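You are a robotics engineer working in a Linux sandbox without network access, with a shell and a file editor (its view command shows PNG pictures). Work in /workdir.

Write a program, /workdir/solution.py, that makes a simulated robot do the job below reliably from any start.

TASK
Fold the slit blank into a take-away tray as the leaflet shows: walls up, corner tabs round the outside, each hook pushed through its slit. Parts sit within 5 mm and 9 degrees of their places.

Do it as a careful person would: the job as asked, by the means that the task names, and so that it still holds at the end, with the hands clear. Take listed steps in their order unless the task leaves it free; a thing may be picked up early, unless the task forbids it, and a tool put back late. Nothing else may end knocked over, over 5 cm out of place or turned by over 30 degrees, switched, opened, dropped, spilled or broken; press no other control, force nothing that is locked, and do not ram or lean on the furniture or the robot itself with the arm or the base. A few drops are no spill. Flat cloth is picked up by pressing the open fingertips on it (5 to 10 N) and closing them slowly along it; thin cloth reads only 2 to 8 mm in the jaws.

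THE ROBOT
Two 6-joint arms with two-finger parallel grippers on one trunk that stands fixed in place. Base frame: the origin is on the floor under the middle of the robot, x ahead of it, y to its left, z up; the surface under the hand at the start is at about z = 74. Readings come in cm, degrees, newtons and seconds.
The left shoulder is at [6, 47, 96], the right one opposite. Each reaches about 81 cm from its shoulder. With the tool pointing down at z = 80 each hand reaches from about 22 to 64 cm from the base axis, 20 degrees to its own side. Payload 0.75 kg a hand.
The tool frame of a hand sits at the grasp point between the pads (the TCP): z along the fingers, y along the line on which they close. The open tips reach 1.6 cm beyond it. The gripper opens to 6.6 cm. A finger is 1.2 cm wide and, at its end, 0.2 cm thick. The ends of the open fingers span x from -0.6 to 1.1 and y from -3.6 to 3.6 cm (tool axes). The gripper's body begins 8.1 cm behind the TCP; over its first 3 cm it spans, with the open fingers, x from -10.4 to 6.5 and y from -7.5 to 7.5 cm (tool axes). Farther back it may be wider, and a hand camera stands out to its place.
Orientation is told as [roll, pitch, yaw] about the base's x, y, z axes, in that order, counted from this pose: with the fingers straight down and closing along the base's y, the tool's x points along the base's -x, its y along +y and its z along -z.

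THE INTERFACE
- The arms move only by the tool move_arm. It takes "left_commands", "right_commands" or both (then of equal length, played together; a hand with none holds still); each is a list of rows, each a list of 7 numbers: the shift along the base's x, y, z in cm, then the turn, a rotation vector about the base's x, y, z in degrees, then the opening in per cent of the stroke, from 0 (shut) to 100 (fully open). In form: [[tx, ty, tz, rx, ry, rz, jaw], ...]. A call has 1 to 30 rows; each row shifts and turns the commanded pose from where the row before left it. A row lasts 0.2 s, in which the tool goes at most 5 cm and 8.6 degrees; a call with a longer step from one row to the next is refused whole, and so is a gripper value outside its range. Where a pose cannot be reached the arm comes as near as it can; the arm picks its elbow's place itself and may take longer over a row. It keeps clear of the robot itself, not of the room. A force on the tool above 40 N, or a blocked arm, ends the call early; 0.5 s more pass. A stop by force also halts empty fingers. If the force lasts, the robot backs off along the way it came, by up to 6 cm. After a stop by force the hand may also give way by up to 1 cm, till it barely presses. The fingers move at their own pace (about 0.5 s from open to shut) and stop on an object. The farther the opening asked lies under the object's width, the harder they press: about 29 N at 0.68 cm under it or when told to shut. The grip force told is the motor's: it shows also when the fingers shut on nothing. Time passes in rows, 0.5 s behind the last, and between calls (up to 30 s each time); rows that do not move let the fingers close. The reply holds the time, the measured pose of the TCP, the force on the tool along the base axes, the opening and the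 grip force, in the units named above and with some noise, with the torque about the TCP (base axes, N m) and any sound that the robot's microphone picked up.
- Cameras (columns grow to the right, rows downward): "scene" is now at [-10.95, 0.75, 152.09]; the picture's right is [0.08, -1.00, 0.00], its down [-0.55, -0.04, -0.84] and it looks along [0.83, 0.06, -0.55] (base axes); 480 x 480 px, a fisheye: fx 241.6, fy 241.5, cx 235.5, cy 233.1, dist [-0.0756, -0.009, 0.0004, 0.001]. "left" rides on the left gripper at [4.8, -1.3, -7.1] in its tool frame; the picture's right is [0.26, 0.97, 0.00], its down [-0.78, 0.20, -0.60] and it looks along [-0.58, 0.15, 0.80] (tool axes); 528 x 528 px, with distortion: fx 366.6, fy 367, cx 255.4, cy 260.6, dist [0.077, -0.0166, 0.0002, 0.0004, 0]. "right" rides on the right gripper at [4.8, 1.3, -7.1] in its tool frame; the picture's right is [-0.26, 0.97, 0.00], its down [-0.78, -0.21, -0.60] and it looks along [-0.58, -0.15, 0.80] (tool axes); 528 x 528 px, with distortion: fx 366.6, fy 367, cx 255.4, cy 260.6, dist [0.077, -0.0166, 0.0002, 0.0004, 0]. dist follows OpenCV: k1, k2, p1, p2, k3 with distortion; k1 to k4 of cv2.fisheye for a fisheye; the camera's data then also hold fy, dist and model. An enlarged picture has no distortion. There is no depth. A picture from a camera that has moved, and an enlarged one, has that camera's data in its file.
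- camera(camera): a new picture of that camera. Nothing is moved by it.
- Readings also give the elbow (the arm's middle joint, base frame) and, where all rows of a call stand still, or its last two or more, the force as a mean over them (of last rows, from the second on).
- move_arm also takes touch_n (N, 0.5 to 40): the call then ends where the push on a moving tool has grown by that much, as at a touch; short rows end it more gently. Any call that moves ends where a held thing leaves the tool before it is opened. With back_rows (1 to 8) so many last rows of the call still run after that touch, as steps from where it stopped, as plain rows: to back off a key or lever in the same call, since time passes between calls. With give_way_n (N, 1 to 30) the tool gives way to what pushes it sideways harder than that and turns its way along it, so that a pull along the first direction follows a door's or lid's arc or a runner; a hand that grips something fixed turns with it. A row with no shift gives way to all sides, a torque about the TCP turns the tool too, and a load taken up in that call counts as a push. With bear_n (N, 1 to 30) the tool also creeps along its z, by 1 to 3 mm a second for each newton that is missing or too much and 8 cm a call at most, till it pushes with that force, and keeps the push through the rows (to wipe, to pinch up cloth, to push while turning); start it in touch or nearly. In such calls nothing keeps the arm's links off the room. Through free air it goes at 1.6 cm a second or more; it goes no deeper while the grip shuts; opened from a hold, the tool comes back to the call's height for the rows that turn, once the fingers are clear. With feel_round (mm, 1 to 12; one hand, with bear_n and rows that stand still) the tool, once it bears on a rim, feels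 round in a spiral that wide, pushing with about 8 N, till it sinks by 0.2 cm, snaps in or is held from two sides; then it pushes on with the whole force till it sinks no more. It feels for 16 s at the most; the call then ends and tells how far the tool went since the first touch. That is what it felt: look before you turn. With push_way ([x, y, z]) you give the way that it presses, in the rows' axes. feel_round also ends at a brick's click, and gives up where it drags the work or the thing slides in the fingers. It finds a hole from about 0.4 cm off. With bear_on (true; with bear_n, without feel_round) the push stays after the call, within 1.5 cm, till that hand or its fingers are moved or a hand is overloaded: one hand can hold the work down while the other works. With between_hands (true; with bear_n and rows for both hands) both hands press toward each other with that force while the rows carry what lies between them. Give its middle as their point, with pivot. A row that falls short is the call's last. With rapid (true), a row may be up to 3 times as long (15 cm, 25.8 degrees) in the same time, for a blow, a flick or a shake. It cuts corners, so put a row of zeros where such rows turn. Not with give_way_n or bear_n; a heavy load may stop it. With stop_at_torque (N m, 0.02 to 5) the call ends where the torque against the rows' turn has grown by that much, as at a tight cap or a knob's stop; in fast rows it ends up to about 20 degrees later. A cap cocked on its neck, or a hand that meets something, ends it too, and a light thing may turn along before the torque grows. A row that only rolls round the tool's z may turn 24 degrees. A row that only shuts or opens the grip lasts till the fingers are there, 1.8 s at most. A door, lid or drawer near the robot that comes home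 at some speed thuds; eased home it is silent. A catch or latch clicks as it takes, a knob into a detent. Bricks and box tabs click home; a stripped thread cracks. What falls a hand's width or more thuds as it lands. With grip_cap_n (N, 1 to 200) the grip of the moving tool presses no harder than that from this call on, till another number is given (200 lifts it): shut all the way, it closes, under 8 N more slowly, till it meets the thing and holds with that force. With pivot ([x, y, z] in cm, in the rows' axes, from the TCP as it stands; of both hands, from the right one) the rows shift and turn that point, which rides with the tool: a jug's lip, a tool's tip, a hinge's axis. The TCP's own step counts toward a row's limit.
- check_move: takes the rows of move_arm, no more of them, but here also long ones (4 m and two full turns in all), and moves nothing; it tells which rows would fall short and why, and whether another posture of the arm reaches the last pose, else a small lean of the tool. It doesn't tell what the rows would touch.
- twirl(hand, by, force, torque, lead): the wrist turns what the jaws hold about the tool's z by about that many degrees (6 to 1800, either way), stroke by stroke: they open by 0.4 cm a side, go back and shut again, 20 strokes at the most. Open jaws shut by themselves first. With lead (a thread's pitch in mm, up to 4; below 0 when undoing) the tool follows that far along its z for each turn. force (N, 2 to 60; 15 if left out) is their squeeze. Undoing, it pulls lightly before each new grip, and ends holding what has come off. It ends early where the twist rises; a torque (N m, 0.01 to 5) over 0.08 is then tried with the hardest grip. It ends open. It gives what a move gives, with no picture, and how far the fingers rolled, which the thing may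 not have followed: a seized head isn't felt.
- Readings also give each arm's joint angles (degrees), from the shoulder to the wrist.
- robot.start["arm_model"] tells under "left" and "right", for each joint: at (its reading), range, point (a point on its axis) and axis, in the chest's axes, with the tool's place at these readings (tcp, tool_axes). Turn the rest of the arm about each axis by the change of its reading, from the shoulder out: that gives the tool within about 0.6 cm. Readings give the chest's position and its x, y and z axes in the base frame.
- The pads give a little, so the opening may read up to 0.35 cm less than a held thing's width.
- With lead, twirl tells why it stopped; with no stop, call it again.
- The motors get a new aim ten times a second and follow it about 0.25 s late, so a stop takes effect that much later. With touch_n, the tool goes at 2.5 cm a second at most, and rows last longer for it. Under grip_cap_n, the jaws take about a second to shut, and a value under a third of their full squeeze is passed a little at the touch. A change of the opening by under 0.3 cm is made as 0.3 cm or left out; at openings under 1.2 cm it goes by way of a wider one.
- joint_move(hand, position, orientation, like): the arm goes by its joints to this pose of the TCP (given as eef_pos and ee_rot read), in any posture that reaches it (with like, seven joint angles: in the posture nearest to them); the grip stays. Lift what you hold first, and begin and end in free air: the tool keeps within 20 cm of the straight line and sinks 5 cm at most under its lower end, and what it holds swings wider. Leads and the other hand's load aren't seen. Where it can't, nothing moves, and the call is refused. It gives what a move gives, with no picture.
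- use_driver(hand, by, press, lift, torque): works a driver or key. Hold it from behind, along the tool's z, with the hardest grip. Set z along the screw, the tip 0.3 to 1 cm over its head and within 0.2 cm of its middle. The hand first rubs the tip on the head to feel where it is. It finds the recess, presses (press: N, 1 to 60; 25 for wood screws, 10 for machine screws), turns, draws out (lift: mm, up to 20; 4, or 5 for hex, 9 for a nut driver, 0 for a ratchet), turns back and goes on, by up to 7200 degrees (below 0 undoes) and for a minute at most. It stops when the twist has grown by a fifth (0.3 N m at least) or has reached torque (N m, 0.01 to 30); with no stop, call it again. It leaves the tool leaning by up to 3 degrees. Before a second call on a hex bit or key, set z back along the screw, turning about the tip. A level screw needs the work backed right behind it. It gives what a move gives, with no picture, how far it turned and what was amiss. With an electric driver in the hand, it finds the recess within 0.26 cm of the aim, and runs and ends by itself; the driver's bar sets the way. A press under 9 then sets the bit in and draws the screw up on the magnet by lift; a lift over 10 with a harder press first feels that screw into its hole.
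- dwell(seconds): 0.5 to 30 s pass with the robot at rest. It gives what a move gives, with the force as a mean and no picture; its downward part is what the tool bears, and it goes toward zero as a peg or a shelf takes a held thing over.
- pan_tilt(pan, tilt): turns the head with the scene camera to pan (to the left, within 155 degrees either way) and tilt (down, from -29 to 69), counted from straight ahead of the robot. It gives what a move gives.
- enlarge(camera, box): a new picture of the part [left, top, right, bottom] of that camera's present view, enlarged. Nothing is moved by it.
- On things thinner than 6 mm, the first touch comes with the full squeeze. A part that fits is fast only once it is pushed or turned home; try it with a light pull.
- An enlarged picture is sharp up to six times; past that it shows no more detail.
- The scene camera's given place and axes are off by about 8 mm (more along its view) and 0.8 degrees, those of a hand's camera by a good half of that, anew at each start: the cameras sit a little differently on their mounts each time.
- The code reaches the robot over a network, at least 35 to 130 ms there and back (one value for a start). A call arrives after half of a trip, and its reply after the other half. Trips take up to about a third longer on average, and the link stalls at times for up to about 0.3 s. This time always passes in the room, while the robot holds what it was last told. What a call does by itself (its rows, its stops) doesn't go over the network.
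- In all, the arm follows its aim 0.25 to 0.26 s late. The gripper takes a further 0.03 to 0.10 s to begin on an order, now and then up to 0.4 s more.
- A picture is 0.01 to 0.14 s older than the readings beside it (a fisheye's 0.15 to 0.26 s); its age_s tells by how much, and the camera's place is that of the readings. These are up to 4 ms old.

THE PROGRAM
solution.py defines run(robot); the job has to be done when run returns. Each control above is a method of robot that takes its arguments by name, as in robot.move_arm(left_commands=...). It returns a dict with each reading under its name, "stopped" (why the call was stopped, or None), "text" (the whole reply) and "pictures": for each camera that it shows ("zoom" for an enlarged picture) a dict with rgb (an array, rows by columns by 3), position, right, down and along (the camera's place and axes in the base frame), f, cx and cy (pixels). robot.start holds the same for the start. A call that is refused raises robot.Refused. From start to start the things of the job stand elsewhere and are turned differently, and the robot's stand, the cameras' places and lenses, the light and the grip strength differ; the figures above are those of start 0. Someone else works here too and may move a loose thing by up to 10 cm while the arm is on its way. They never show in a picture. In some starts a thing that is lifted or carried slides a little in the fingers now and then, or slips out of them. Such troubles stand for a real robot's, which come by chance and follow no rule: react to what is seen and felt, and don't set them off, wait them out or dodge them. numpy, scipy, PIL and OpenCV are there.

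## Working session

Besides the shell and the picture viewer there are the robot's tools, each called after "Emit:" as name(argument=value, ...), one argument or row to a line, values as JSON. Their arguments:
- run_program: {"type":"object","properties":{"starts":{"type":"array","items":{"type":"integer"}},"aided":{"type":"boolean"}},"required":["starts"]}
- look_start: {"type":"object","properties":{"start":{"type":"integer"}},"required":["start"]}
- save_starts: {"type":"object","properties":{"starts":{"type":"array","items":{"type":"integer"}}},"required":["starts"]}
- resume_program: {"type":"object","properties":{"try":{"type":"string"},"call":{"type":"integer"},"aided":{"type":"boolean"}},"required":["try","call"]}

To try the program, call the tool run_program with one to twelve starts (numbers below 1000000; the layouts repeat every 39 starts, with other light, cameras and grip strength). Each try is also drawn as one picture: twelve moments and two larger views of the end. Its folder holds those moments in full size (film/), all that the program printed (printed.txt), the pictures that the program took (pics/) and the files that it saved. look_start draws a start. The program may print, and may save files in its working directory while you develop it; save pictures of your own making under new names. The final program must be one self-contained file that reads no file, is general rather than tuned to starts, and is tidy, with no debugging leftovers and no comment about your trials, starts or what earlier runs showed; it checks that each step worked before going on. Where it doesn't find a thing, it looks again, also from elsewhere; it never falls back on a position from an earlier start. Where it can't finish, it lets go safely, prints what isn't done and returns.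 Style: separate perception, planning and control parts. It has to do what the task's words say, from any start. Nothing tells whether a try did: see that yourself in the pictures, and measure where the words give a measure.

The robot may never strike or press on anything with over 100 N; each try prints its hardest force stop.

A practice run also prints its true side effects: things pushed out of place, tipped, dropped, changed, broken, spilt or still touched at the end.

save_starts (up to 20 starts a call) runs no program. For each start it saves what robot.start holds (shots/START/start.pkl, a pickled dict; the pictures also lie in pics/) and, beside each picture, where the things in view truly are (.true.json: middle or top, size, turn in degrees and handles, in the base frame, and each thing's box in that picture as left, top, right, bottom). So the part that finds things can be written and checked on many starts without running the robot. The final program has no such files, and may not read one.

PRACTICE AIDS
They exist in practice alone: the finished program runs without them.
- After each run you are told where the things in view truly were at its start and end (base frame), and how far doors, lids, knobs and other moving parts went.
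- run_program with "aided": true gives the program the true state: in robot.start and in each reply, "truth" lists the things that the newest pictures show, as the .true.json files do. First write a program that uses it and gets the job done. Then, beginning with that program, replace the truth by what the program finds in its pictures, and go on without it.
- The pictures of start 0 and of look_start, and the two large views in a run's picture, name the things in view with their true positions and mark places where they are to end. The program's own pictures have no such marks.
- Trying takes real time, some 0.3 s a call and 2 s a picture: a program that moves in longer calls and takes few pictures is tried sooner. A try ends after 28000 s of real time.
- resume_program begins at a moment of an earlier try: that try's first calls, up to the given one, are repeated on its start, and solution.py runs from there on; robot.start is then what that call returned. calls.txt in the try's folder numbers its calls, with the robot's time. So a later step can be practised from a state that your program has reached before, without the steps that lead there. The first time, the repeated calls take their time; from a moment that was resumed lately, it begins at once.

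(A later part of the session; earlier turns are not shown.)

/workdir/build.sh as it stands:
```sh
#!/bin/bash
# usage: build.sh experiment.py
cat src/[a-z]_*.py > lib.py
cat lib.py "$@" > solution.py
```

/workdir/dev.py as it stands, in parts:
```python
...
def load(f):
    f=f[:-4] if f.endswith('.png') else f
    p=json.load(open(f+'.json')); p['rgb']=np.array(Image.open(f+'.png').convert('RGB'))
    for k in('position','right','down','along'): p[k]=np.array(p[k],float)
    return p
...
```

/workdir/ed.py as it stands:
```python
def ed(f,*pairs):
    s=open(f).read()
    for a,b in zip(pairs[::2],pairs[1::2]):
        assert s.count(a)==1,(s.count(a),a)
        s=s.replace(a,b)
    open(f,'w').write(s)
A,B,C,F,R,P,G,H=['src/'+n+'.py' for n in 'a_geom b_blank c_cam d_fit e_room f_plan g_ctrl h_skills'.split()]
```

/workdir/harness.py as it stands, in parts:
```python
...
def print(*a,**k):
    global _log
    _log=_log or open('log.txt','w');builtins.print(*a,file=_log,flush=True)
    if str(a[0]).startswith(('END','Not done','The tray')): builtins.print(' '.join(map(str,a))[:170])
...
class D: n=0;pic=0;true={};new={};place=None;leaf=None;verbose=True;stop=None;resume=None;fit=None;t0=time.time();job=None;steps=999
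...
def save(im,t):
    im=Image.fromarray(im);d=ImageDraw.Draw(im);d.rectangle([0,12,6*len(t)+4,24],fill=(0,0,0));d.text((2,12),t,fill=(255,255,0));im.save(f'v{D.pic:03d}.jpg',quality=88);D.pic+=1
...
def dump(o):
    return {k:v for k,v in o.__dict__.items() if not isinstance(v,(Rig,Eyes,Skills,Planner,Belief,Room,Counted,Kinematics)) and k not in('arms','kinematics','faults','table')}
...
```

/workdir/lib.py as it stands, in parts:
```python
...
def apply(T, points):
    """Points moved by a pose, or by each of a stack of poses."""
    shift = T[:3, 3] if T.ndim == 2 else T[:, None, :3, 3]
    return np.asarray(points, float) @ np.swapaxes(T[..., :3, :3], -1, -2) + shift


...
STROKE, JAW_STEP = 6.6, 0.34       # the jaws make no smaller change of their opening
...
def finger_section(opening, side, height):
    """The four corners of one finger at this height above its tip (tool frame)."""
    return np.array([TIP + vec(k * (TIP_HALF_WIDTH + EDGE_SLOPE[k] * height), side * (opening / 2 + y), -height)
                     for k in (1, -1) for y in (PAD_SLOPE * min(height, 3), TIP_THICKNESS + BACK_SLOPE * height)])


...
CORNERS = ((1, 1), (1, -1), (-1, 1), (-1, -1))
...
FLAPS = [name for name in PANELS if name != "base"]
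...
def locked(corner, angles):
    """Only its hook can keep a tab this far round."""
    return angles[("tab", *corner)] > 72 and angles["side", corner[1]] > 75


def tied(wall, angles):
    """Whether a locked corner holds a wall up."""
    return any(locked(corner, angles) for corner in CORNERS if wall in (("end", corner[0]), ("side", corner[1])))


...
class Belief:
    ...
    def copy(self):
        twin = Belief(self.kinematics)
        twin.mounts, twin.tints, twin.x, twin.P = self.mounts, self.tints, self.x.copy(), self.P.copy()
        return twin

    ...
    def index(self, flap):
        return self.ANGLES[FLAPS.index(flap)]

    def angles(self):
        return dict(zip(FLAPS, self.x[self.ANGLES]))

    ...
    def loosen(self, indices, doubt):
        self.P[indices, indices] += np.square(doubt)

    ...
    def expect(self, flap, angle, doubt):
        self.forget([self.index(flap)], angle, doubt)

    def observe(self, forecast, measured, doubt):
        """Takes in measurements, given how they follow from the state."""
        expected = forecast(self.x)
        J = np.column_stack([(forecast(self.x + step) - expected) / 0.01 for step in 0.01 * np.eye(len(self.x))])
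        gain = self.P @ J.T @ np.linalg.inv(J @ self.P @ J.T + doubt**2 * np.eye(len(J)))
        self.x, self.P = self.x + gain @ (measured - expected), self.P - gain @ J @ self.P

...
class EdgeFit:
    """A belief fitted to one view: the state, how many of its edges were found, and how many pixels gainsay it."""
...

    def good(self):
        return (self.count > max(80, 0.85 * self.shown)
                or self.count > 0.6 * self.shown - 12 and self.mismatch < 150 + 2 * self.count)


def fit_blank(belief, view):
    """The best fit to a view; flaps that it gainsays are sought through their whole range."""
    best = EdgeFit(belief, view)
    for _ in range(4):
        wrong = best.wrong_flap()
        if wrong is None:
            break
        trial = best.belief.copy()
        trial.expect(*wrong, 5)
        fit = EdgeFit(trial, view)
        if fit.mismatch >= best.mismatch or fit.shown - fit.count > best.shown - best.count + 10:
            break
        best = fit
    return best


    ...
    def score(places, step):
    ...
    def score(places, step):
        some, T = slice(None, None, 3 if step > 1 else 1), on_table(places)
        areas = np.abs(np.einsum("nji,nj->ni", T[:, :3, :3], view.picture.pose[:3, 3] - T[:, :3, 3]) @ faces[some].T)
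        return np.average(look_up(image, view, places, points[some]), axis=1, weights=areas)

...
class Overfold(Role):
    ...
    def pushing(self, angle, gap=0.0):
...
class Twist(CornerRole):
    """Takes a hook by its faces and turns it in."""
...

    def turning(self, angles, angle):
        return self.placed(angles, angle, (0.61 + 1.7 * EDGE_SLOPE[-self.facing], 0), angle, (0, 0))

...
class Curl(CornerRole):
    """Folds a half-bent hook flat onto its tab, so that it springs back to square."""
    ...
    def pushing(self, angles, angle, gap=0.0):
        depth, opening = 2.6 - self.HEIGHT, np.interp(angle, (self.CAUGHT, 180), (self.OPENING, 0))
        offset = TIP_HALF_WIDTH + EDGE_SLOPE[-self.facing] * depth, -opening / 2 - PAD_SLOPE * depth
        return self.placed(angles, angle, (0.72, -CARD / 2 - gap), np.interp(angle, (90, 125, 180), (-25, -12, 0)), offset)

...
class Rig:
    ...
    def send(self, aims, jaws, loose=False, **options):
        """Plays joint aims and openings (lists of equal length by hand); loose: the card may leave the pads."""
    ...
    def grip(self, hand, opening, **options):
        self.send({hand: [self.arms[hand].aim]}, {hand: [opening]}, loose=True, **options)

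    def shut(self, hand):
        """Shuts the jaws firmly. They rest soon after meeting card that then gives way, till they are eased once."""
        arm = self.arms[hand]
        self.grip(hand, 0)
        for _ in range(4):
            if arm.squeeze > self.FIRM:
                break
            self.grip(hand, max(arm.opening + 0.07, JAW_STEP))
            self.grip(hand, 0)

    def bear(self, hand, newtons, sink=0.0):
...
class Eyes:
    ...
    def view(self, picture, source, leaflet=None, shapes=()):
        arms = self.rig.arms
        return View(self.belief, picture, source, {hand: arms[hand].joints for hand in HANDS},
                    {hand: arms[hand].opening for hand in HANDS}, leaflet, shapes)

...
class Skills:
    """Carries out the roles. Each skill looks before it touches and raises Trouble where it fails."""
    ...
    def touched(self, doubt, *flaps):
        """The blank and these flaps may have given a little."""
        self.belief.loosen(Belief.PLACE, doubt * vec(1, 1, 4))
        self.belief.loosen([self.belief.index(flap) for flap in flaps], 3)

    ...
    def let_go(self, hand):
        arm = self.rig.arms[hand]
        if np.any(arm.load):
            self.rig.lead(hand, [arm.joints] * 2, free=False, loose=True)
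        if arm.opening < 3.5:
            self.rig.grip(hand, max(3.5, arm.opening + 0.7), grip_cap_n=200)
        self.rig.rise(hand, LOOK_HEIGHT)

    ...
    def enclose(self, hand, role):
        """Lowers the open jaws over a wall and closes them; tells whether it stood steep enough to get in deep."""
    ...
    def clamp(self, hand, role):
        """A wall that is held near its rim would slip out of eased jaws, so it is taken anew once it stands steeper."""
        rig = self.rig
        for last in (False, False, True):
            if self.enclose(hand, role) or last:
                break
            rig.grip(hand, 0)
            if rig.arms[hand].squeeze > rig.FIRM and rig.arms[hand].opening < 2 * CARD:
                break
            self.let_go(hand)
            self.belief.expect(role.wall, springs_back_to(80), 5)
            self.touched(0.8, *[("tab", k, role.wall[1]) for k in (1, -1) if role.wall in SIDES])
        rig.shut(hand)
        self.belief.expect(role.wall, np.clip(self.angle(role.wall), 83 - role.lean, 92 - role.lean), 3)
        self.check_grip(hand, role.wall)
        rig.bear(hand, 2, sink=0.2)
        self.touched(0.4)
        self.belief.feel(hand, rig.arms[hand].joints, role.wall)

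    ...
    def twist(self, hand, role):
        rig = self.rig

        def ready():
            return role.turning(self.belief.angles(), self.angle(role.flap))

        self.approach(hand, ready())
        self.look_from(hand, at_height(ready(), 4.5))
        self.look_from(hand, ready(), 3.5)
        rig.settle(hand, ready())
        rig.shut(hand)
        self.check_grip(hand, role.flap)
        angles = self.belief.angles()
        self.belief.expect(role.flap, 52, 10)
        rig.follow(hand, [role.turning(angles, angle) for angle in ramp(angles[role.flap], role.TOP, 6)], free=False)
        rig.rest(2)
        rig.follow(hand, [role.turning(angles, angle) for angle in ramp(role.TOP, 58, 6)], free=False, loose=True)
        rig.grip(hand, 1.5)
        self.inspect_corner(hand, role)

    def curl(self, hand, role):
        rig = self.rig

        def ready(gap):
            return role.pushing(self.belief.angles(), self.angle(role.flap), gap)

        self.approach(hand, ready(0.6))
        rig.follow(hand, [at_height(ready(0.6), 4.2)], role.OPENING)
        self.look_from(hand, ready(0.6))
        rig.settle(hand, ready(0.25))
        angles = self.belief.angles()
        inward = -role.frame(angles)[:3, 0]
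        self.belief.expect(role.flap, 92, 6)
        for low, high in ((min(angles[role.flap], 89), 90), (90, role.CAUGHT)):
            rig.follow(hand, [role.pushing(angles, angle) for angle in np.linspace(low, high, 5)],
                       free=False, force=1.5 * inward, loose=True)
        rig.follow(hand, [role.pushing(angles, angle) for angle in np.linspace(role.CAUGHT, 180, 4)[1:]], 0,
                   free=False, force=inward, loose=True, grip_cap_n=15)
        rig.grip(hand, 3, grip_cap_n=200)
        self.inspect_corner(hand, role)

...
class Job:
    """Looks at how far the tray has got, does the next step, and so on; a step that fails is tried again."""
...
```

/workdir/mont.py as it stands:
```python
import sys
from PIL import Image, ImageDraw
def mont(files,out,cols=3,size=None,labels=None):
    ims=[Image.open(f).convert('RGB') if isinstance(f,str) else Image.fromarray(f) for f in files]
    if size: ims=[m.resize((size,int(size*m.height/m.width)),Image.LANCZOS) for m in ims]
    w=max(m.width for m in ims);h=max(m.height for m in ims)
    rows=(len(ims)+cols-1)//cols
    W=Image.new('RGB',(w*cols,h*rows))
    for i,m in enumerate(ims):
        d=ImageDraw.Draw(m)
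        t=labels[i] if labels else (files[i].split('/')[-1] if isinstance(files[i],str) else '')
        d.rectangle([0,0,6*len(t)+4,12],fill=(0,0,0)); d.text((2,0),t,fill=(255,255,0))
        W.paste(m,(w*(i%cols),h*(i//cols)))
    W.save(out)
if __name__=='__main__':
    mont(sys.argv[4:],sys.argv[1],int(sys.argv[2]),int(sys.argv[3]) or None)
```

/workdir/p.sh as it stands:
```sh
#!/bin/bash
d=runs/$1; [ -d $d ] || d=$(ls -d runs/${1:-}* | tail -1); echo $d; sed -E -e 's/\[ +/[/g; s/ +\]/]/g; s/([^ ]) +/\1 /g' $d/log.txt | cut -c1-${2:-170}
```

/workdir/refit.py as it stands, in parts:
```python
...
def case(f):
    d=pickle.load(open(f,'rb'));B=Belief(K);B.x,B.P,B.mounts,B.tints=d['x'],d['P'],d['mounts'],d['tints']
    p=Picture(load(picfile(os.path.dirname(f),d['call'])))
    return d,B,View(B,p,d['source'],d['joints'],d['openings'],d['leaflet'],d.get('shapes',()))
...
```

```bash
cd /workdir && cp -r src old/src_075 && for d in runs/075_*; do grep -B3 -E 'Trying|While|REACH|NO MOUNT' $d/log.txt | sed -E 's/ +/ /g' | cut -c1-140 | sed "s/^/${d: -2} /"; done; echo; grep -h enclosed runs/075_*/log.txt | awk '{print $2,$3,$4}' | sort | tr '\n' ';'; echo; grep -c 'left the tool' runs/075_*/log.txt | tr '\n' ' '
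```

```text
68  v91 S 438/456 m0 at [ 37.9 18.5 -124.1] err [ 0.1 0.6 -0.1] leaf [ 0.3 -0.1 0. ] E+=89/89 E-=90/89 S+=55/53 S-=90/91 T++=30/30 T+-=89/90 T-
68 == [845] slide 2 [ 38. 16. -126.]
68  v92 L BAD 131/164 m449 d[0.14 0.4 0.29] 
68 Trying again: the left hand does not see the blank where it was
71 == [654] bend the front right hook m3.2 left Brace(S-,-4,90,0) Twist-1 (2394s)
71  v67 L 132/137 m6 d[-0.22 -0.06 -0.11] E+=86/89
71  shut w0.59 [ -3.88 -10.8 1.33] 1.8
71 Trying again: the left hand has not got the front side wall by its faces
72  v36 L 65/66 m13 d[ 0.59 -3.9 0. ] S-=44/42 T--=26/26
72  CUT 353 stopped in row 1 (left hand): the held thing left the tool; the commanded pose is now the 
72  shut w0.57 [ -8.91 -11.16 0.99] 3.0
72 Trying again: the left hand has not got the front side wall by its faces
72 --
72 == [368] bend the front left hook m-0.1 right Brace(S-,4,90,0) Twist-1 (1331s)
72  v38 R 187/189 m22 d[-0.35 -0.3 0.17] 
72  shut w0.55 [ 4.07 -11.09 1.22] 2.8
72 Trying again: the right hand has not got the front side wall by its faces
72 --
72  v89 L 77/89 m13 d[0.04 0.03 0.02] E-=86/90 H-+=95/92
72  SOUND 827 heard: click
72  v90 L BAD 37/48 m346 d[-0.2 0.01 -0.07] E-=86/90 T-+=90/90 H-+=95/92
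72 Trying again: the left hand does not see the blank where it was
73 == [86] crease the left end wall m3.1 right Clamp(E+,-5,90,0)^58/0 Pin0.00 (327s)
73  v10 R 139/144 m8 d[ 0.06 -0.55 -0.22] 
73  CUT 96 stopped in row 1 (right hand): the force on the tool passed its limit at 40 N (the reading
73 Trying again: stopped in row 1 (right hand): the force on the tool passed its limit at 40 N (the readings are from after the stop); the comm
73 --
73 == [455] bend the front right hook m1.3 left Brace(S-,-8,-90,0) Twist-1 (1629s)
73  v46 L 202/202 m0 d[-0.21 0.12 -0.03] 
73  shut w0.72 [ -8.06 -10.91 1.3 ] 2.3
73 Trying again: the left hand has not got the front side wall by its faces
73 --
73  v84 R 126/142 m0 d[ 0.1 -0. 0. ] TILT [0.2 1. ] E+=83/89 H+-=96/92
73  v85 R 71/73 m0 d[-0.04 -0.03 0.07] TILT [0.2 1. ] E+=83/89 H+-=96/92
73  v86 R 111/117 m0 d[ 0.12 -0.18 -0.07] TILT [0.2 1. ] E+=83/89 T++=30/30 H++=70/62 H+-=96/92
73 Trying again: the back right hook has not gone far enough
74  + square the front left hook m3.8 Curl-1
74  v64 L 55/56 m5 d[-0.16 -0.06 -0.01] TILT [0.2 1. ] E-=91/97 S+=91/53 T-+=90/51 H-+=92/74 H--=56/53
74  v65 L BAD 65/79 m1227 d[0.15 0.11 0.1 ] TILT [0.2 1. ] E-=91/97 S+=91/53 T-+=90/51 H-+=92/74
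74 Trying again: the left hand does not see the blank where it was
74 --
74  v93 L 68/92 m98 d[ 0.08 -0.18 0.11] H-+=84/74
74  SOUND 872 heard: click
74  v94 L BAD 39/49 m349 d[-0.23 0.05 -0.02] E-=87/90 T-+=92/90 H-+=84/94
74 Trying again: the left hand does not see the blank where it was
75  shut w0.11 [-15. 5.2 1.2] 25.3
75  v31 R 191/203 m4 d[ 0.53 0.04 -0.27] E-=93/89
75  v32 R 205/205 m4 d[-0.91 -0.55 -0.03] S-=21/24
75 Trying again: the front side wall took too little of a crease

a25 w0.24 q9;a25 w0.39 q10;a25 w0.41 q4;a25 w0.51 q6;a26 w0.16 q33;a26 w0.30 q9;a26 w0.67 q10;a27 w0.18 q33;a27 w0.20 q8;a27 w0.36 q5;a27 w0.40 q8;a27 w0.44 q8;a27 w0.49 q8;a27 w0.68 q10;a27 w0.73 q9;a27 w0.77 q10;a28 w0.14 q20;a28 w0.15 q10;a28 w0.25 q5;a28 w0.31 q16;a28 w0.63 q10;a28 w0.72 q6;a28 w0.76 q5;a29 w0.11 q33;a29 w0.62 q6;a29 w0.72 q12;a30 w0.17 q11;a30 w0.17 q33;a30 w0.28 q6;a30 w0.32 q7;a30 w0.35 q7;a30 w0.36 q6;a30 w0.46 q7;a30 w0.47 q9;a30 w0.50 q4;a30 w0.53 q6;a30 w0.61 q6;a31 w0.13 q31;a31 w0.18 q28;a31 w0.18 q33;a31 w0.20 q25;a31 w0.21 q26;a31 w0.28 q21;a31 w0.36 q19;a31 w0.65 q10;a31 w0.66 q7;a31 w0.70 q10;a32 w0.62 q9;a32 w0.70 q6;a33 w0.34 q20;a33 w0.42 q3;a34 w0.26 q11;a34 w0.46 q6;a34 w0.60 q10;a35 w0.10 q32;a35 w0.16 q12;a35 w0.24 q10;a35 w0.55 q5;a36 w0.13 q25;a36 w0.17 q16;a36 w0.23 q12;a36 w0.31 q4;a36 w0.34 q7;a36 w0.62 q6;a37 w0.26 q6;a38 w0.24 q7;a38 w0.26 q11;a38 w0.36 q5;a38 w0.67 q8;a38 w0.74 q6;a39 w0.10 q33;a39 w0.24 q8;a39 w0.33 q6;a39 w0.58 q3;a40 w0.10 q33;a40 w0.17 q9;a40 w0.30 q9;a40 w0.31 q6;a40 w0.32 q3;
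runs/075_start62/log.txt:0 runs/075_start64/log.txt:1 runs/075_start66/log.txt:2 runs/075_start68/log.txt:1 runs/075_start69/log.txt:2 runs/075_start71/log.txt:1 runs/075_start72/log.txt:2 runs/075_start73/log.txt:1 runs/075_start74/log.txt:10 runs/075_start75/log.txt:3 runs/075_start76/log.txt:3 runs/075_start77/log.txt:4 
```

```bash
cd /workdir && ./p.sh 075_start74 130 | grep -B12 -A4 'v64 L' | grep -v SOUND; sed -n '87,98p' runs/075_start73/calls.txt | tr '\n' ';'; echo; grep -h -A1 enclosed runs/075_*/log.txt | grep -oE 'd\[[^]]*\]' | sed -E 's/d\[ *//; s/\]//' | awk '{printf "%.1f ", sqrt($1*$1+$2*$2)}'
cat > opt.py <<'EOF'
Job.ROUNDS=1
D.resume=('071_start47',318)
def brace(s,h,role):
    rig=s.rig;a=rig.arms[h]
    def rows(js,**k):
        t=D.reply['time'];rig.send({h:[a.aim]*len(js)},{h:list(js)},loose=True,**k);out.append('w%.2f q%.0f (%.1fs)'%(a.opening,a.squeeze,D.reply['time']-t))
    procs={'P1':lambda:rows([max(a.opening+.07,JAW_STEP),0]),'P2':lambda:rows([a.opening+.34,0]),'P4':lambda:rows([0],grip_cap_n=19),
       'P5':lambda:rows([a.opening+.34,0],grip_cap_n=19)}
    for n in ['P2']+list(procs)*2:
        out=[];s.enclose(h,role);rows([0])
        for _ in range(3):
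            procs[n]()
            if a.squeeze>16: break
        print('   ',n,*out)
        s.let_go(h);s.belief.expect(role.wall,46,5);s.touched(0.8)
    raise Halt
Skills.brace=brace
EOF
./build.sh harness.py opt.py
```

```text
    v56 L 205/231 m15 d[0.14 0.33 0.07] 
    v57 R 49/65 m0 d[-1. 0.18 0.16] E+=94/90
    v58 S 550/616 m0 at [42. -4.2 -90.3] err [-0. 0.1 0.7] leaf [0.7 0.3 0.1] E+=91/90 E-=88/89 S+=91/91 S-=49/52 T++=30/29 T+-=31
== [559] bend the front left hook m3.1 right Brace(S-,4,-90,0) Twist-1 (2207s)
    v59 R 119/134 m50 d[0.07 0.22 -0.06] 
    shut w0.10 [4.02 -10.84 1.34] 32.7
    v60 L 84/87 m16 d[0.04 -0.1 0.04] TILT [0.2 1.] E-=91/89
    v61 L 74/82 m11 d[0.07 -0.01 0.04] TILT [0.2 1.] 
    v62 L 70/90 m2 d[0.09 -0.01 0.02] TILT [0.2 1.] 
    shut w0.10 [-18.31 -8.02 1.84] 32.6
    v63 L 119/156 m292 d[-0.22 0.28 -0.7] TILT [0.2 1.] E-=91/97 S+=91/53 T-+=90/51 T--=41/41 H-+=92/74 H--=57/53
  + square the front left hook m3.8 Curl-1
    v64 L 55/56 m5 d[-0.16 -0.06 -0.01] TILT [0.2 1.] E-=91/97 S+=91/53 T-+=90/51 H-+=92/74 H--=56/53
    v65 L BAD 65/79 m1227 d[0.15 0.11 0.1] TILT [0.2 1.] E-=91/97 S+=91/53 T-+=90/51 H-+=92/74
Trying again: the left hand does not see the blank where it was
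    v66 S 417/622 m144 at [44.5 -4.1 -89.1] err [1.6 -0. 0.9] leaf [0.4 0.3 -1.1] E+=93/90 E-=92/97 S+=91/53 S-=29/53 T++=30/29 T+
== [614] raise the front side wall m3.6 left Brace(S-,-9,-90,0) - (2474s)
87 136.9 s dwell;88 137.0 s camera;89 137.6 s enlarge;90 143.1 s move_arm;91 144.2 s dwell;92 144.3 s camera;93 145.4 s move_arm;94 146.4 s move_arm;95 147.2 s move_arm;96 148.4 s move_arm;97 149.4 s move_arm;98 151.1 s move_arm;
1.4 0.8 1.4 1.2 0.9 1.0 1.1 0.7 2.4 1.5 1.1 1.2 1.0 1.8 1.3 1.5 1.1 0.9 1.0 1.3 1.5 0.7 1.3 1.2 1.4 1.2 1.2 4.6 1.1 1.6 3.9 1.4 0.8 1.1 1.0 1.6 1.6 1.1 1.5 1.6 1.3 1.1 1.2 0.9 1.6 1.3 0.8 0.7 1.1 0.7 0.7 1.1 0.6 1.4 0.9 1.4 1.3 
```

Emit:
resume_program(
  try="071_start47",
  call=318,
  aided=true,
)

```text
start 47: the program ran to its end; ended at 669 s after 130 calls; force stops 0; side effects: none; picture: runs/076_start47/film.png
truly, at the start (base frame, cm): slit tray blank middle [42.9, 13.2, 74.1], turned -101.0 degrees; slit tray blank left end wall middle [46.1, 29.9, 74.1], turned to 0.0 degrees (shut 90.0, open 0.0); slit tray blank front left corner tab middle [33.4, 32.2, 74.1], turned to 0.0 degrees (shut 90.0, open 0.0); slit tray blank back left hook middle [59.2, 29.5, 74.1], turned to 0.0 degrees (shut 90.0, open 0.0); slit tray blank back left corner tab middle [58.8, 27.3, 74.1], turned to 0.0 degrees (shut 90.0, open 0.0); slit tray blank right end wall middle [39.7, -3.4, 74.1], turned to 0.0 degrees (shut 90.0, open 0.0); slit tray blank front right corner tab middle [27.0, -0.8, 74.1], turned to 0.0 degrees (shut 90.0, open 0.0); slit tray blank front side wall middle [30.4, 15.7, 74.1], turned to 0.0 degrees (shut 90.0, open 0.0); slit tray blank back side wall middle [55.5, 10.8, 74.1], turned to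 0.0 degrees (shut 90.0, open 0.0); slit tray blank back right corner tab middle [52.4, -5.7, 74.1], turned to 0.0 degrees (shut 90.0, open 0.0); slit tray blank back right hook middle [52.0, -7.9, 74.1], turned to 0.0 degrees (shut 90.0, open 0.0); tray leaflet middle [73.5, 4.9, 87.3], turned -95.0 degrees
truly, at the end (base frame, cm): slit tray blank middle [37.4, -5.5, 74.1], turned -53.0 degrees; slit tray blank front right hook middle [39.9, -26.8, 76.8], turned to -0.0 degrees (shut 90.0, open 0.0); slit tray blank front right corner tab middle [38.1, -25.8, 76.1], turned to 29.4 degrees (shut 90.0, open 0.0); slit tray blank back left hook middle [34.8, 15.1, 77.3], turned to -0.0 degrees (shut 90.0, open 0.0); slit tray blank back left corner tab middle [36.7, 14.5, 76.3], turned to 42.4 degrees (shut 90.0, open 0.0); slit tray blank front side wall middle [27.7, -12.8, 75.6], turned to 50.7 degrees (shut 90.0, open 0.0); slit tray blank right end wall middle [46.4, -17.5, 76.0], turned to 89.9 degrees (shut 90.0, open 0.0); slit tray blank left end wall middle [28.4, 6.4, 76.0], turned to 94.3 degrees (shut 90.0, open 0.0); slit tray blank front left hook middle [18.4, 2.7, 77.3], turned to 0.0 degrees (shut 90.0, open 0.0); slit tray blank back right hook middle [57.2, -13.8, 76.8], turned to -0.0 degrees (shut 90.0, open 0.0); slit tray blank back right corner tab middle [56.7, -11.8, 76.1], turned to 29.0 degrees (shut 90.0, open 0.0); slit tray blank front left corner tab middle [18.4, 0.7, 76.3], turned to 43.2 degrees (shut 90.0, open 0.0); slit tray blank back side wall middle [47.1, 1.8, 75.5], turned to 48.5 degrees (shut 90.0, open 0.0)
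truly, parts that move: slit tray blank left end wall turns from 90 (shut) to 0 (open) degrees: 0 at the start, 0 to 94.4 on the way, 94.3 at the end; slit tray blank front left corner tab turns from 90 (shut) to 0 (open) degrees: 0 at the start, 0 to 45.3 on the way, 43.2 at the end; slit tray blank back left hook turns from 90 (shut) to 0 (open) degrees: 0 at the start, 0 to 0 on the way, -0 at the end; slit tray blank back left corner tab turns from 90 (shut) to 0 (open) degrees: 0 at the start, 0 to 42.8 on the way, 42.4 at the end; slit tray blank right end wall turns from 90 (shut) to 0 (open) degrees: 0 at the start, 0 to 89.9 on the way, 89.9 at the end; slit tray blank front right corner tab turns from 90 (shut) to 0 (open) degrees: 0 at the start, 0 to 29.5 on the way, 29.4 at the end; slit tray blank front side wall turns from 90 (shut) to 0 (open) degrees: 0 at the start, 0 to 50.9 on the way, 50.7 at the end; slit tray blank back side wall turns from 90 (shut) to 0 (open) degrees: 0 at the start, 0 to 86.7 on the way, 48.5 at the end
END calls 448 pics 10 312s E+=90 E-=94 S+=48 S-=51 T++=29 T+-=29 T-+=42 T--=43 H++=-0 H+-=-0 H-+=-0 H--=0
```

```bash
cd /workdir && ./p.sh 076 150
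```

```text
runs/076_start47
    v0 S 520/539 m1 at [41.2 -1.7 -62.2] err [0.1 0. -0.2] leaf [74.2 5.2 -94.1] E+=91/90 E-=94/94 S+=31/31 S-=48/51 T++=30/29 T+-=30/30 T-+=43/43 T--
== [318] raise the back side wall m2.0 left Brace(S+,9,90,0) - (8s)
    v1 L 174/181 m0 d[0.37 0.16 -0.] 
    P2 w0.25 q21 (0.8s) w0.54 q22 (1.6s)
    v2 L 185/190 m0 d[0.41 2.35 -0.08] S+=40/42
    P1 w0.50 q5 (0.7s) w0.14 q18 (1.6s)
    v3 L 182/185 m0 d[0.18 1.13 0.01] S+=42/44
    P2 w0.43 q4 (0.7s) w0.14 q22 (2.4s)
    v4 L 185/185 m0 d[0.08 0.79 0.] S+=43/46
   CUT 368 stopped in row 1 (left hand): the held thing left the tool; the commanded pose is now the 
    P4 w0.36 q3 (0.8s) w0.36 q4 (0.8s) w0.36 q4 (0.7s) w0.36 q4 (0.8s)
    v5 L 181/183 m1 d[0.31 1. -0.] S+=44/46
    P5 w0.32 q5 (0.8s) w0.14 q21 (2.0s)
    v6 L 178/182 m0 d[0.2 0.65 0.01] S+=45/47
    P1 w0.54 q3 (0.8s) w0.29 q7 (6.6s) w0.14 q21 (1.2s)
    v7 L 182/182 m0 d[-0.12 -0.01 -0.] S+=45/48
    P2 w0.54 q3 (0.7s) w0.29 q8 (6.6s) w0.14 q21 (1.4s)
    v8 L 181/183 m0 d[0. 0.22 0.] S+=46/48
    P4 w0.72 q3 (0.8s) w0.72 q2 (0.7s) w0.72 q2 (0.8s) w0.72 q3 (0.7s)
    v9 L 181/183 m0 d[-0.29 0.19 0.] S+=46/48
    P5 w0.32 q4 (0.7s) w0.14 q14 (2.0s) w0.14 q21 (1.0s)
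halted
{'dwell': 11, 'cameras': 1, 'enlarges': 1, 'move_arm': 286, 'cameral': 6} cpu 3
END calls 448 pics 10 312s E+=90 E-=94 S+=48 S-=51 T++=29 T+-=29 T-+=42 T--=43 H++=-0 H+-=-0 H-+=-0 H--=0
```

```bash
cd /workdir && python3 - <<'EOF'
from ed import *
ed(G,'''            self.grip(hand, max(arm.opening + 0.07, JAW_STEP))
            self.grip(hand, 0)
''','''            self.send({hand: [arm.aim] * 2}, {hand: [arm.opening + JAW_STEP, 0]}, loose=True)
''')
EOF
./p.sh 075_start74 200 | grep -B6 'v55 ' ; echo ...; ./p.sh 075_start74 200 | grep -A14 'v66 S' | tail -13
python3 -c "
from PIL import Image
ims=[Image.open('runs/075_start74/v%03d.jpg'%k).resize((400,400)) for k in (62,63,66)]
o=Image.new('RGB',(1200,400))
for i,m in enumerate(ims): o.paste(m,(400*i,0))
o.save('m0.png')"
```

```text
   CUT 493 stopped in row 1 (right hand): the held thing left the tool; the commanded pose is now the
    shut w0.10 [8.05 10.85 1.] 33.3
    v52 L 88/97 m1 d[0.07 -0.03 -0.15] E-=93/97
    v53 L 83/93 m4 d[-0.02 -0.04 -0.04] E-=93/97
   SOUND 511 heard: click
    v54 L 38/50 m24 d[-0.19 -0.11 -0.02] E-=88/89 T-+=89/90
    v55 S 554/624 m0 at [36.8 -4.2 -92.2] err [0. 0. 0.8] leaf [0.7 0.3 -0.5] E+=91/90 E-=88/89 S+=91/91 S-=49/52 T++=30/29 T+-=31/29 T-+=90/90 T--=44/43 H-+=92/90
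...
    v67 L 142/232 m58 d[-0.51 0.61 0.15] E+=93/90 E-=92/97 S+=91/53 S-=30/53 T-+=90/51 H-+=92/74 H--=57/53
    enclosed a30 w0.17 q11 [-8.92 -11.22 1.88]
    v68 L 196/199 m5 d[0.95 -0.48 -0.01] E+=93/90 E-=92/97 S+=91/53 S-=51/53 T+-=29/29 T-+=90/51 H-+=92/74 H--=57/53
    shut w0.10 [-8.96 -11.02 1.18] 32.9
    v69 S 420/611 m103 at [46.2 -4. -91.4] err [1.5 0.1 0.6] leaf [0.7 0.1 -1.1] E+=91/90 E-=95/97 S+=90/52 S-=31/53 T++=30/29 T+-=29/29 T-+=90/51 T--=39/41 H-+=92/74 H--=56/53
== [650] raise the front side wall m2.5 left Brace(S-,-9,90,0) - (2593s)
    v70 L 117/120 m0 d[0.2 0.84 0.36] S+=90/52 S-=51/53 T-+=90/51 H-+=92/74 H--=56/53
   CUT 662 stopped in row 2 (left hand): the held thing left the tool; the commanded pose is now the 
    shut w0.10 [-9.05 -10.95 1.07] 33.1
    v71 S 409/605 m114 at [46.9 -4.2 -92.] err [1.4 0.1 -0.] leaf [0.7 0.3 0.1] E+=90/90 E-=95/97 S+=90/52 S-=32/53 T++=30/29 T+-=28/29 T-+=90/51 T--=40/41 H-+=92/74 H--=56/53
== [675] raise the front side wall m2.4 left Brace(S-,-9,90,0) - (2691s)
    v72 L 104/105 m3 d[0.08 0.05 0.03] S+=90/52 S-=51/53 T-+=90/51 H-+=92/74 H--=56/53
    shut w0.10 [-8.94 -10.99 1.39] 33.0
```

View /workdir/m0.png

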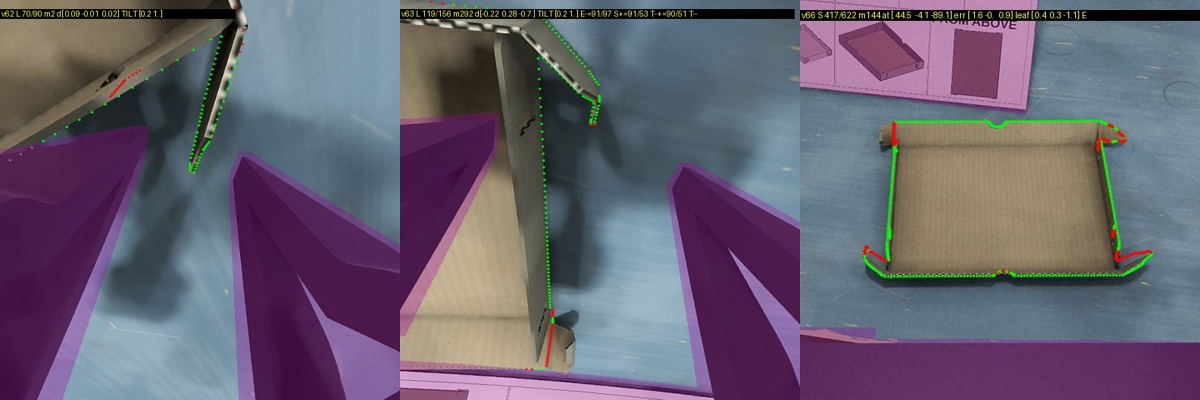

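```bash
cd /workdir && python3 - <<'EOF'
from ed import *
ed(F,'''    def observe(self, forecast''','''    def sprung(self, corner):
        """The belief as it would be if this locked corner had come apart."""
        twin, end, side = self.copy(), ("end", corner[0]), ("side", corner[1])
        twin.expect(("tab", *corner), 48, 5)
        twin.expect(("hook", *corner), 80, 10)
        twin.loosen([twin.index(end)], 5)
        if not tied(side, twin.angles()):
            twin.expect(side, 52, 4)
        return twin

    def observe(self, forecast''')
EOF
./build.sh harness.py opt.py
cat > t7.py <<'EOF'
from refit import *
from multiprocessing import Pool
def one(f):
    d=pickle.load(open(f,'rb'))
    A=dict(zip(FLAPS,d['x'][6:18]))
    if not any(locked(c,A) for c in CORNERS): return []
    d,B,v=case(f);b=EdgeFit(B,v);out=[]
    if d['source']!='scene' and b.mismatch<25: return []
    for c in CORNERS:
        if locked(c,A):
            s=EdgeFit(B.sprung(c),v)
            out.append((f[5:8]+f[14:16]+f[17:21],d['source'][0],c,d['true'].get(('tab',*c),-1),b.count,b.shown,b.mismatch,s.count,s.shown,s.mismatch,round(s.x[B.index(('tab',*c))])))
    return out
fs=sorted(glob.glob('runs/07[15]_*/f[0-9]*.pkl'))
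with Pool(os.cpu_count()) as p: R=sum(p.map(one,fs,8),[])
pickle.dump(R,open('t7.pkl','wb'))
print(len(R))
key=lambda r:(2*r[7]-r[8])-(2*r[4]-r[5])
for r in sorted(R,key=key)[-26:]: print(key(r),*r)
EOF
nproc; time python3 t7.py
```

```text
2
775
7 07161f093 r (1, -1) 89.5 48 61 32 53 64 38 48
7 07566f088 r (1, 1) 90.1 74 84 43 76 81 47 48
9 07159f081 l (-1, 1) 89.7 69 79 29 79 90 29 48
11 07155f086 l (-1, -1) 89.8 85 94 226 91 95 75 48
11 07568f092 l (-1, -1) 89.8 131 164 449 131 153 0 48
14 07574f070 l (-1, 1) 50.7 65 133 108 72 133 123 48
15 07158f088 l (-1, -1) 89.8 62 94 45 62 79 55 47
16 07151f074 l (-1, -1) 90.4 81 92 43 86 86 35 48
16 07573f091 r (1, -1) 89.6 68 100 26 76 100 13 48
17 07152f084 l (-1, -1) 89.6 126 136 88 137 141 11 47
20 07151f075 l (-1, -1) 90.3 66 77 40 82 89 40 48
20 07152f080 l (-1, -1) 89.7 77 87 235 88 89 5 48
24 07152f076 l (-1, -1) 89.8 94 134 60 106 134 1 48
34 07574f065 l (-1, 1) 51.0 65 79 1227 86 87 36 48
38 07152f081 l (-1, -1) 89.7 66 87 664 86 89 52 48
52 07152f085 l (-1, -1) 89.6 75 120 171 111 140 34 45
66 07574f063 l (-1, 1) 51.0 119 156 292 163 178 4 50
88 07574f087 s (-1, 1) 50.5 396 507 23 446 519 0 51
269 07574f085 s (-1, 1) 50.5 283 514 224 418 515 0 50
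270 07574f086 s (-1, 1) 50.5 280 512 240 416 514 0 51
299 07574f069 s (-1, 1) 50.7 420 611 103 583 638 0 51
305 07574f073 s (-1, 1) 50.6 391 593 96 553 612 0 50
310 07574f075 s (-1, 1) 50.6 382 586 89 543 598 0 51
316 07574f071 s (-1, 1) 50.7 409 605 114 580 631 0 51
319 07574f077 s (-1, 1) 50.5 368 597 234 522 586 0 50
357 07574f066 s (-1, 1) 51.0 417 622 144 606 643 0 51
real	2m20.954s
user	4m29.496s
sys	0m6.583s
```

```bash
cd /workdir && python3 - <<'EOF'
import pickle
from lib import *
R=pickle.load(open('t7.pkl','rb'))
key=lambda r:(2*r[7]-r[8])-(2*r[4]-r[5])
g=sorted(key(r) for r in R if r[1]=='s' and r[3]>80);print(len(g),g[-8:],np.percentile(g,[5,50,95]))
def clear(T,w):
    P=np.vstack([finger_section(w,s,h) for s in (1,-1) for h in np.linspace(0,3,31)])
    P=apply(T,P);P=P[P[:,2]<3.87]
    return -15.13-P[:,0].max()
for tab in (30,42):
  A=dict(zip(FLAPS,[90]*4+[tab]*4+[0]*4))
  for f in (-1,1):
    r=Twist((-1,-1),f);c=Curl((-1,-1),f)
    print(tab,f,'twist',[round(clear(r.turning(A,a),w),2) for a,w in ((0,3.5),(0,0),(50,0),(100,0),(58,1.5))],'curl',[round(clear(c.pushing(A,a,g),w),2) for a,g,w in ((52,.6,1.45),(90,0,1.45),(122,0,1.45),(180,0,0),(180,0,3))])
EOF
```

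```text
448 [-21, -18, -14, -7, -5, 0, 0, 0] [-378.65  -89.5   -46.35]
30 -1 twist [np.float64(1.65), np.float64(2.52), np.float64(2.0), np.float64(0.84), np.float64(1.22)] curl [np.float64(3.4), np.float64(2.34), np.float64(1.84), np.float64(1.59), np.float64(0.84)]
30 1 twist [np.float64(1.62), np.float64(2.49), np.float64(1.99), np.float64(0.86), np.float64(1.22)] curl [np.float64(3.22), np.float64(2.16), np.float64(1.67), np.float64(1.43), np.float64(0.68)]
42 -1 twist [np.float64(0.78), np.float64(1.95), np.float64(1.5), np.float64(0.29), np.float64(0.48)] curl [np.float64(2.67), np.float64(1.62), np.float64(1.2), np.float64(1.13), np.float64(0.13)]
42 1 twist [np.float64(0.76), np.float64(1.93), np.float64(1.5), np.float64(0.31), np.float64(0.49)] curl [np.float64(2.5), np.float64(1.45), np.float64(1.04), np.float64(1.0), np.float64(-0.01)]
```

```bash
cd /workdir && python3 - <<'EOF'
from ed import *
ed(F,'''    def good(self):
''','''    def score(self):
        """Edge points found less those missed."""
        return 2 * self.count - self.shown

    def good(self):
''',
'''    """The best fit to a view; flaps that it gainsays are sought through their whole range."""
    best = EdgeFit(belief, view)
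''','''    """The best fit to a view. Locked corners are put to the test, and gainsaid flaps are sought at all angles."""
    best = EdgeFit(belief, view)
    for corner in CORNERS:
        if view.source == "scene" and locked(corner, belief.angles()):
            fit = EdgeFit(best.belief.sprung(corner), view)
            if fit.score() > best.score() + 20:
                best = fit
''')
ed(H,'''        angles = self.belief.angles()
        self.belief.expect(role.flap, 52, 10)
''','''        angles = role.drawn_back(self.belief.angles())
        self.belief.expect(role.flap, 52, 10)
''',
'rig.grip(hand, 3, grip_cap_n=200)','rig.grip(hand, 2.4, grip_cap_n=200)',
'self.touched(0.8, *[("tab"','self.touched(1.0, *[("tab"')
ed(P,'''    def turning(self, angles, angle):
''','''    def drawn_back(self, angles):
        """These angles with the tab held so far open that the turning fingers keep off the end wall."""
        tab = ("tab", *self.corner)
        return {**angles, tab: min(angles[tab], 30)}

    def turning(self, angles, angle):
''')
EOF
./build.sh harness.py opt.py; python3 refit.py 075_74 66 85 87 | cut -c1-200;  ./p.sh 075_start74 110 | grep -A60 'v75 S' | grep -E '^==|^  \+|Try|click' | head -24
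```

```text
66 True 606 643 0 tint 0.001 E-=91>96~1/97 S+=91>53~1/53 S-=50>51~1/53 T-+=90>51~2/51 H-+=92>80~10/74 H--=56>56~2/53
85 True 418 515 0 tint 0.002 E-=94>89~1/89 S+=89>54~1/52 S-=88>91~1/91 T-+=90>50~2/50 H-+=92>80~10/74
87 True 446 519 0 tint 0.003 E-=94>89~1/89 S+=89>54~1/52 S-=88>92~1/91 T-+=90>51~2/50 H-+=92>80~10/74
== [719] raise the front side wall m2.1 left Brace(S-,-9,90,0) - (2837s)
== [742] square the front left hook m3.2 right Brace(S-,4,-90,0) Curl-1 (2914s)
  + push in the front left hook m1.1 Tuck+1
   SOUND 788 heard: click
== [801] slide 2 [36. -6. -84.]
== [841] push in the back left hook m3.3 right Brace(S+,-8,90,0) Tuck+1 (3276s)
   SOUND 872 heard: click
Trying again: the left hand does not see the blank where it was
== [885] bend the front right hook m0.3 left Brace(S-,-4,-90,0) Twist-1 (3432s)
  + square the front right hook m2.6 Curl-1
== [948] push in the front right hook m0.5 left Brace(S-,-8,90,-3) Tuck+1 (3667s)
   SOUND 975 heard: click
== [989] slide 2 [37. 2. -84.]
== [1024] bend the back right hook m3.9 left Brace(S+,8,-90,0) Twist+1 (3918s)
```

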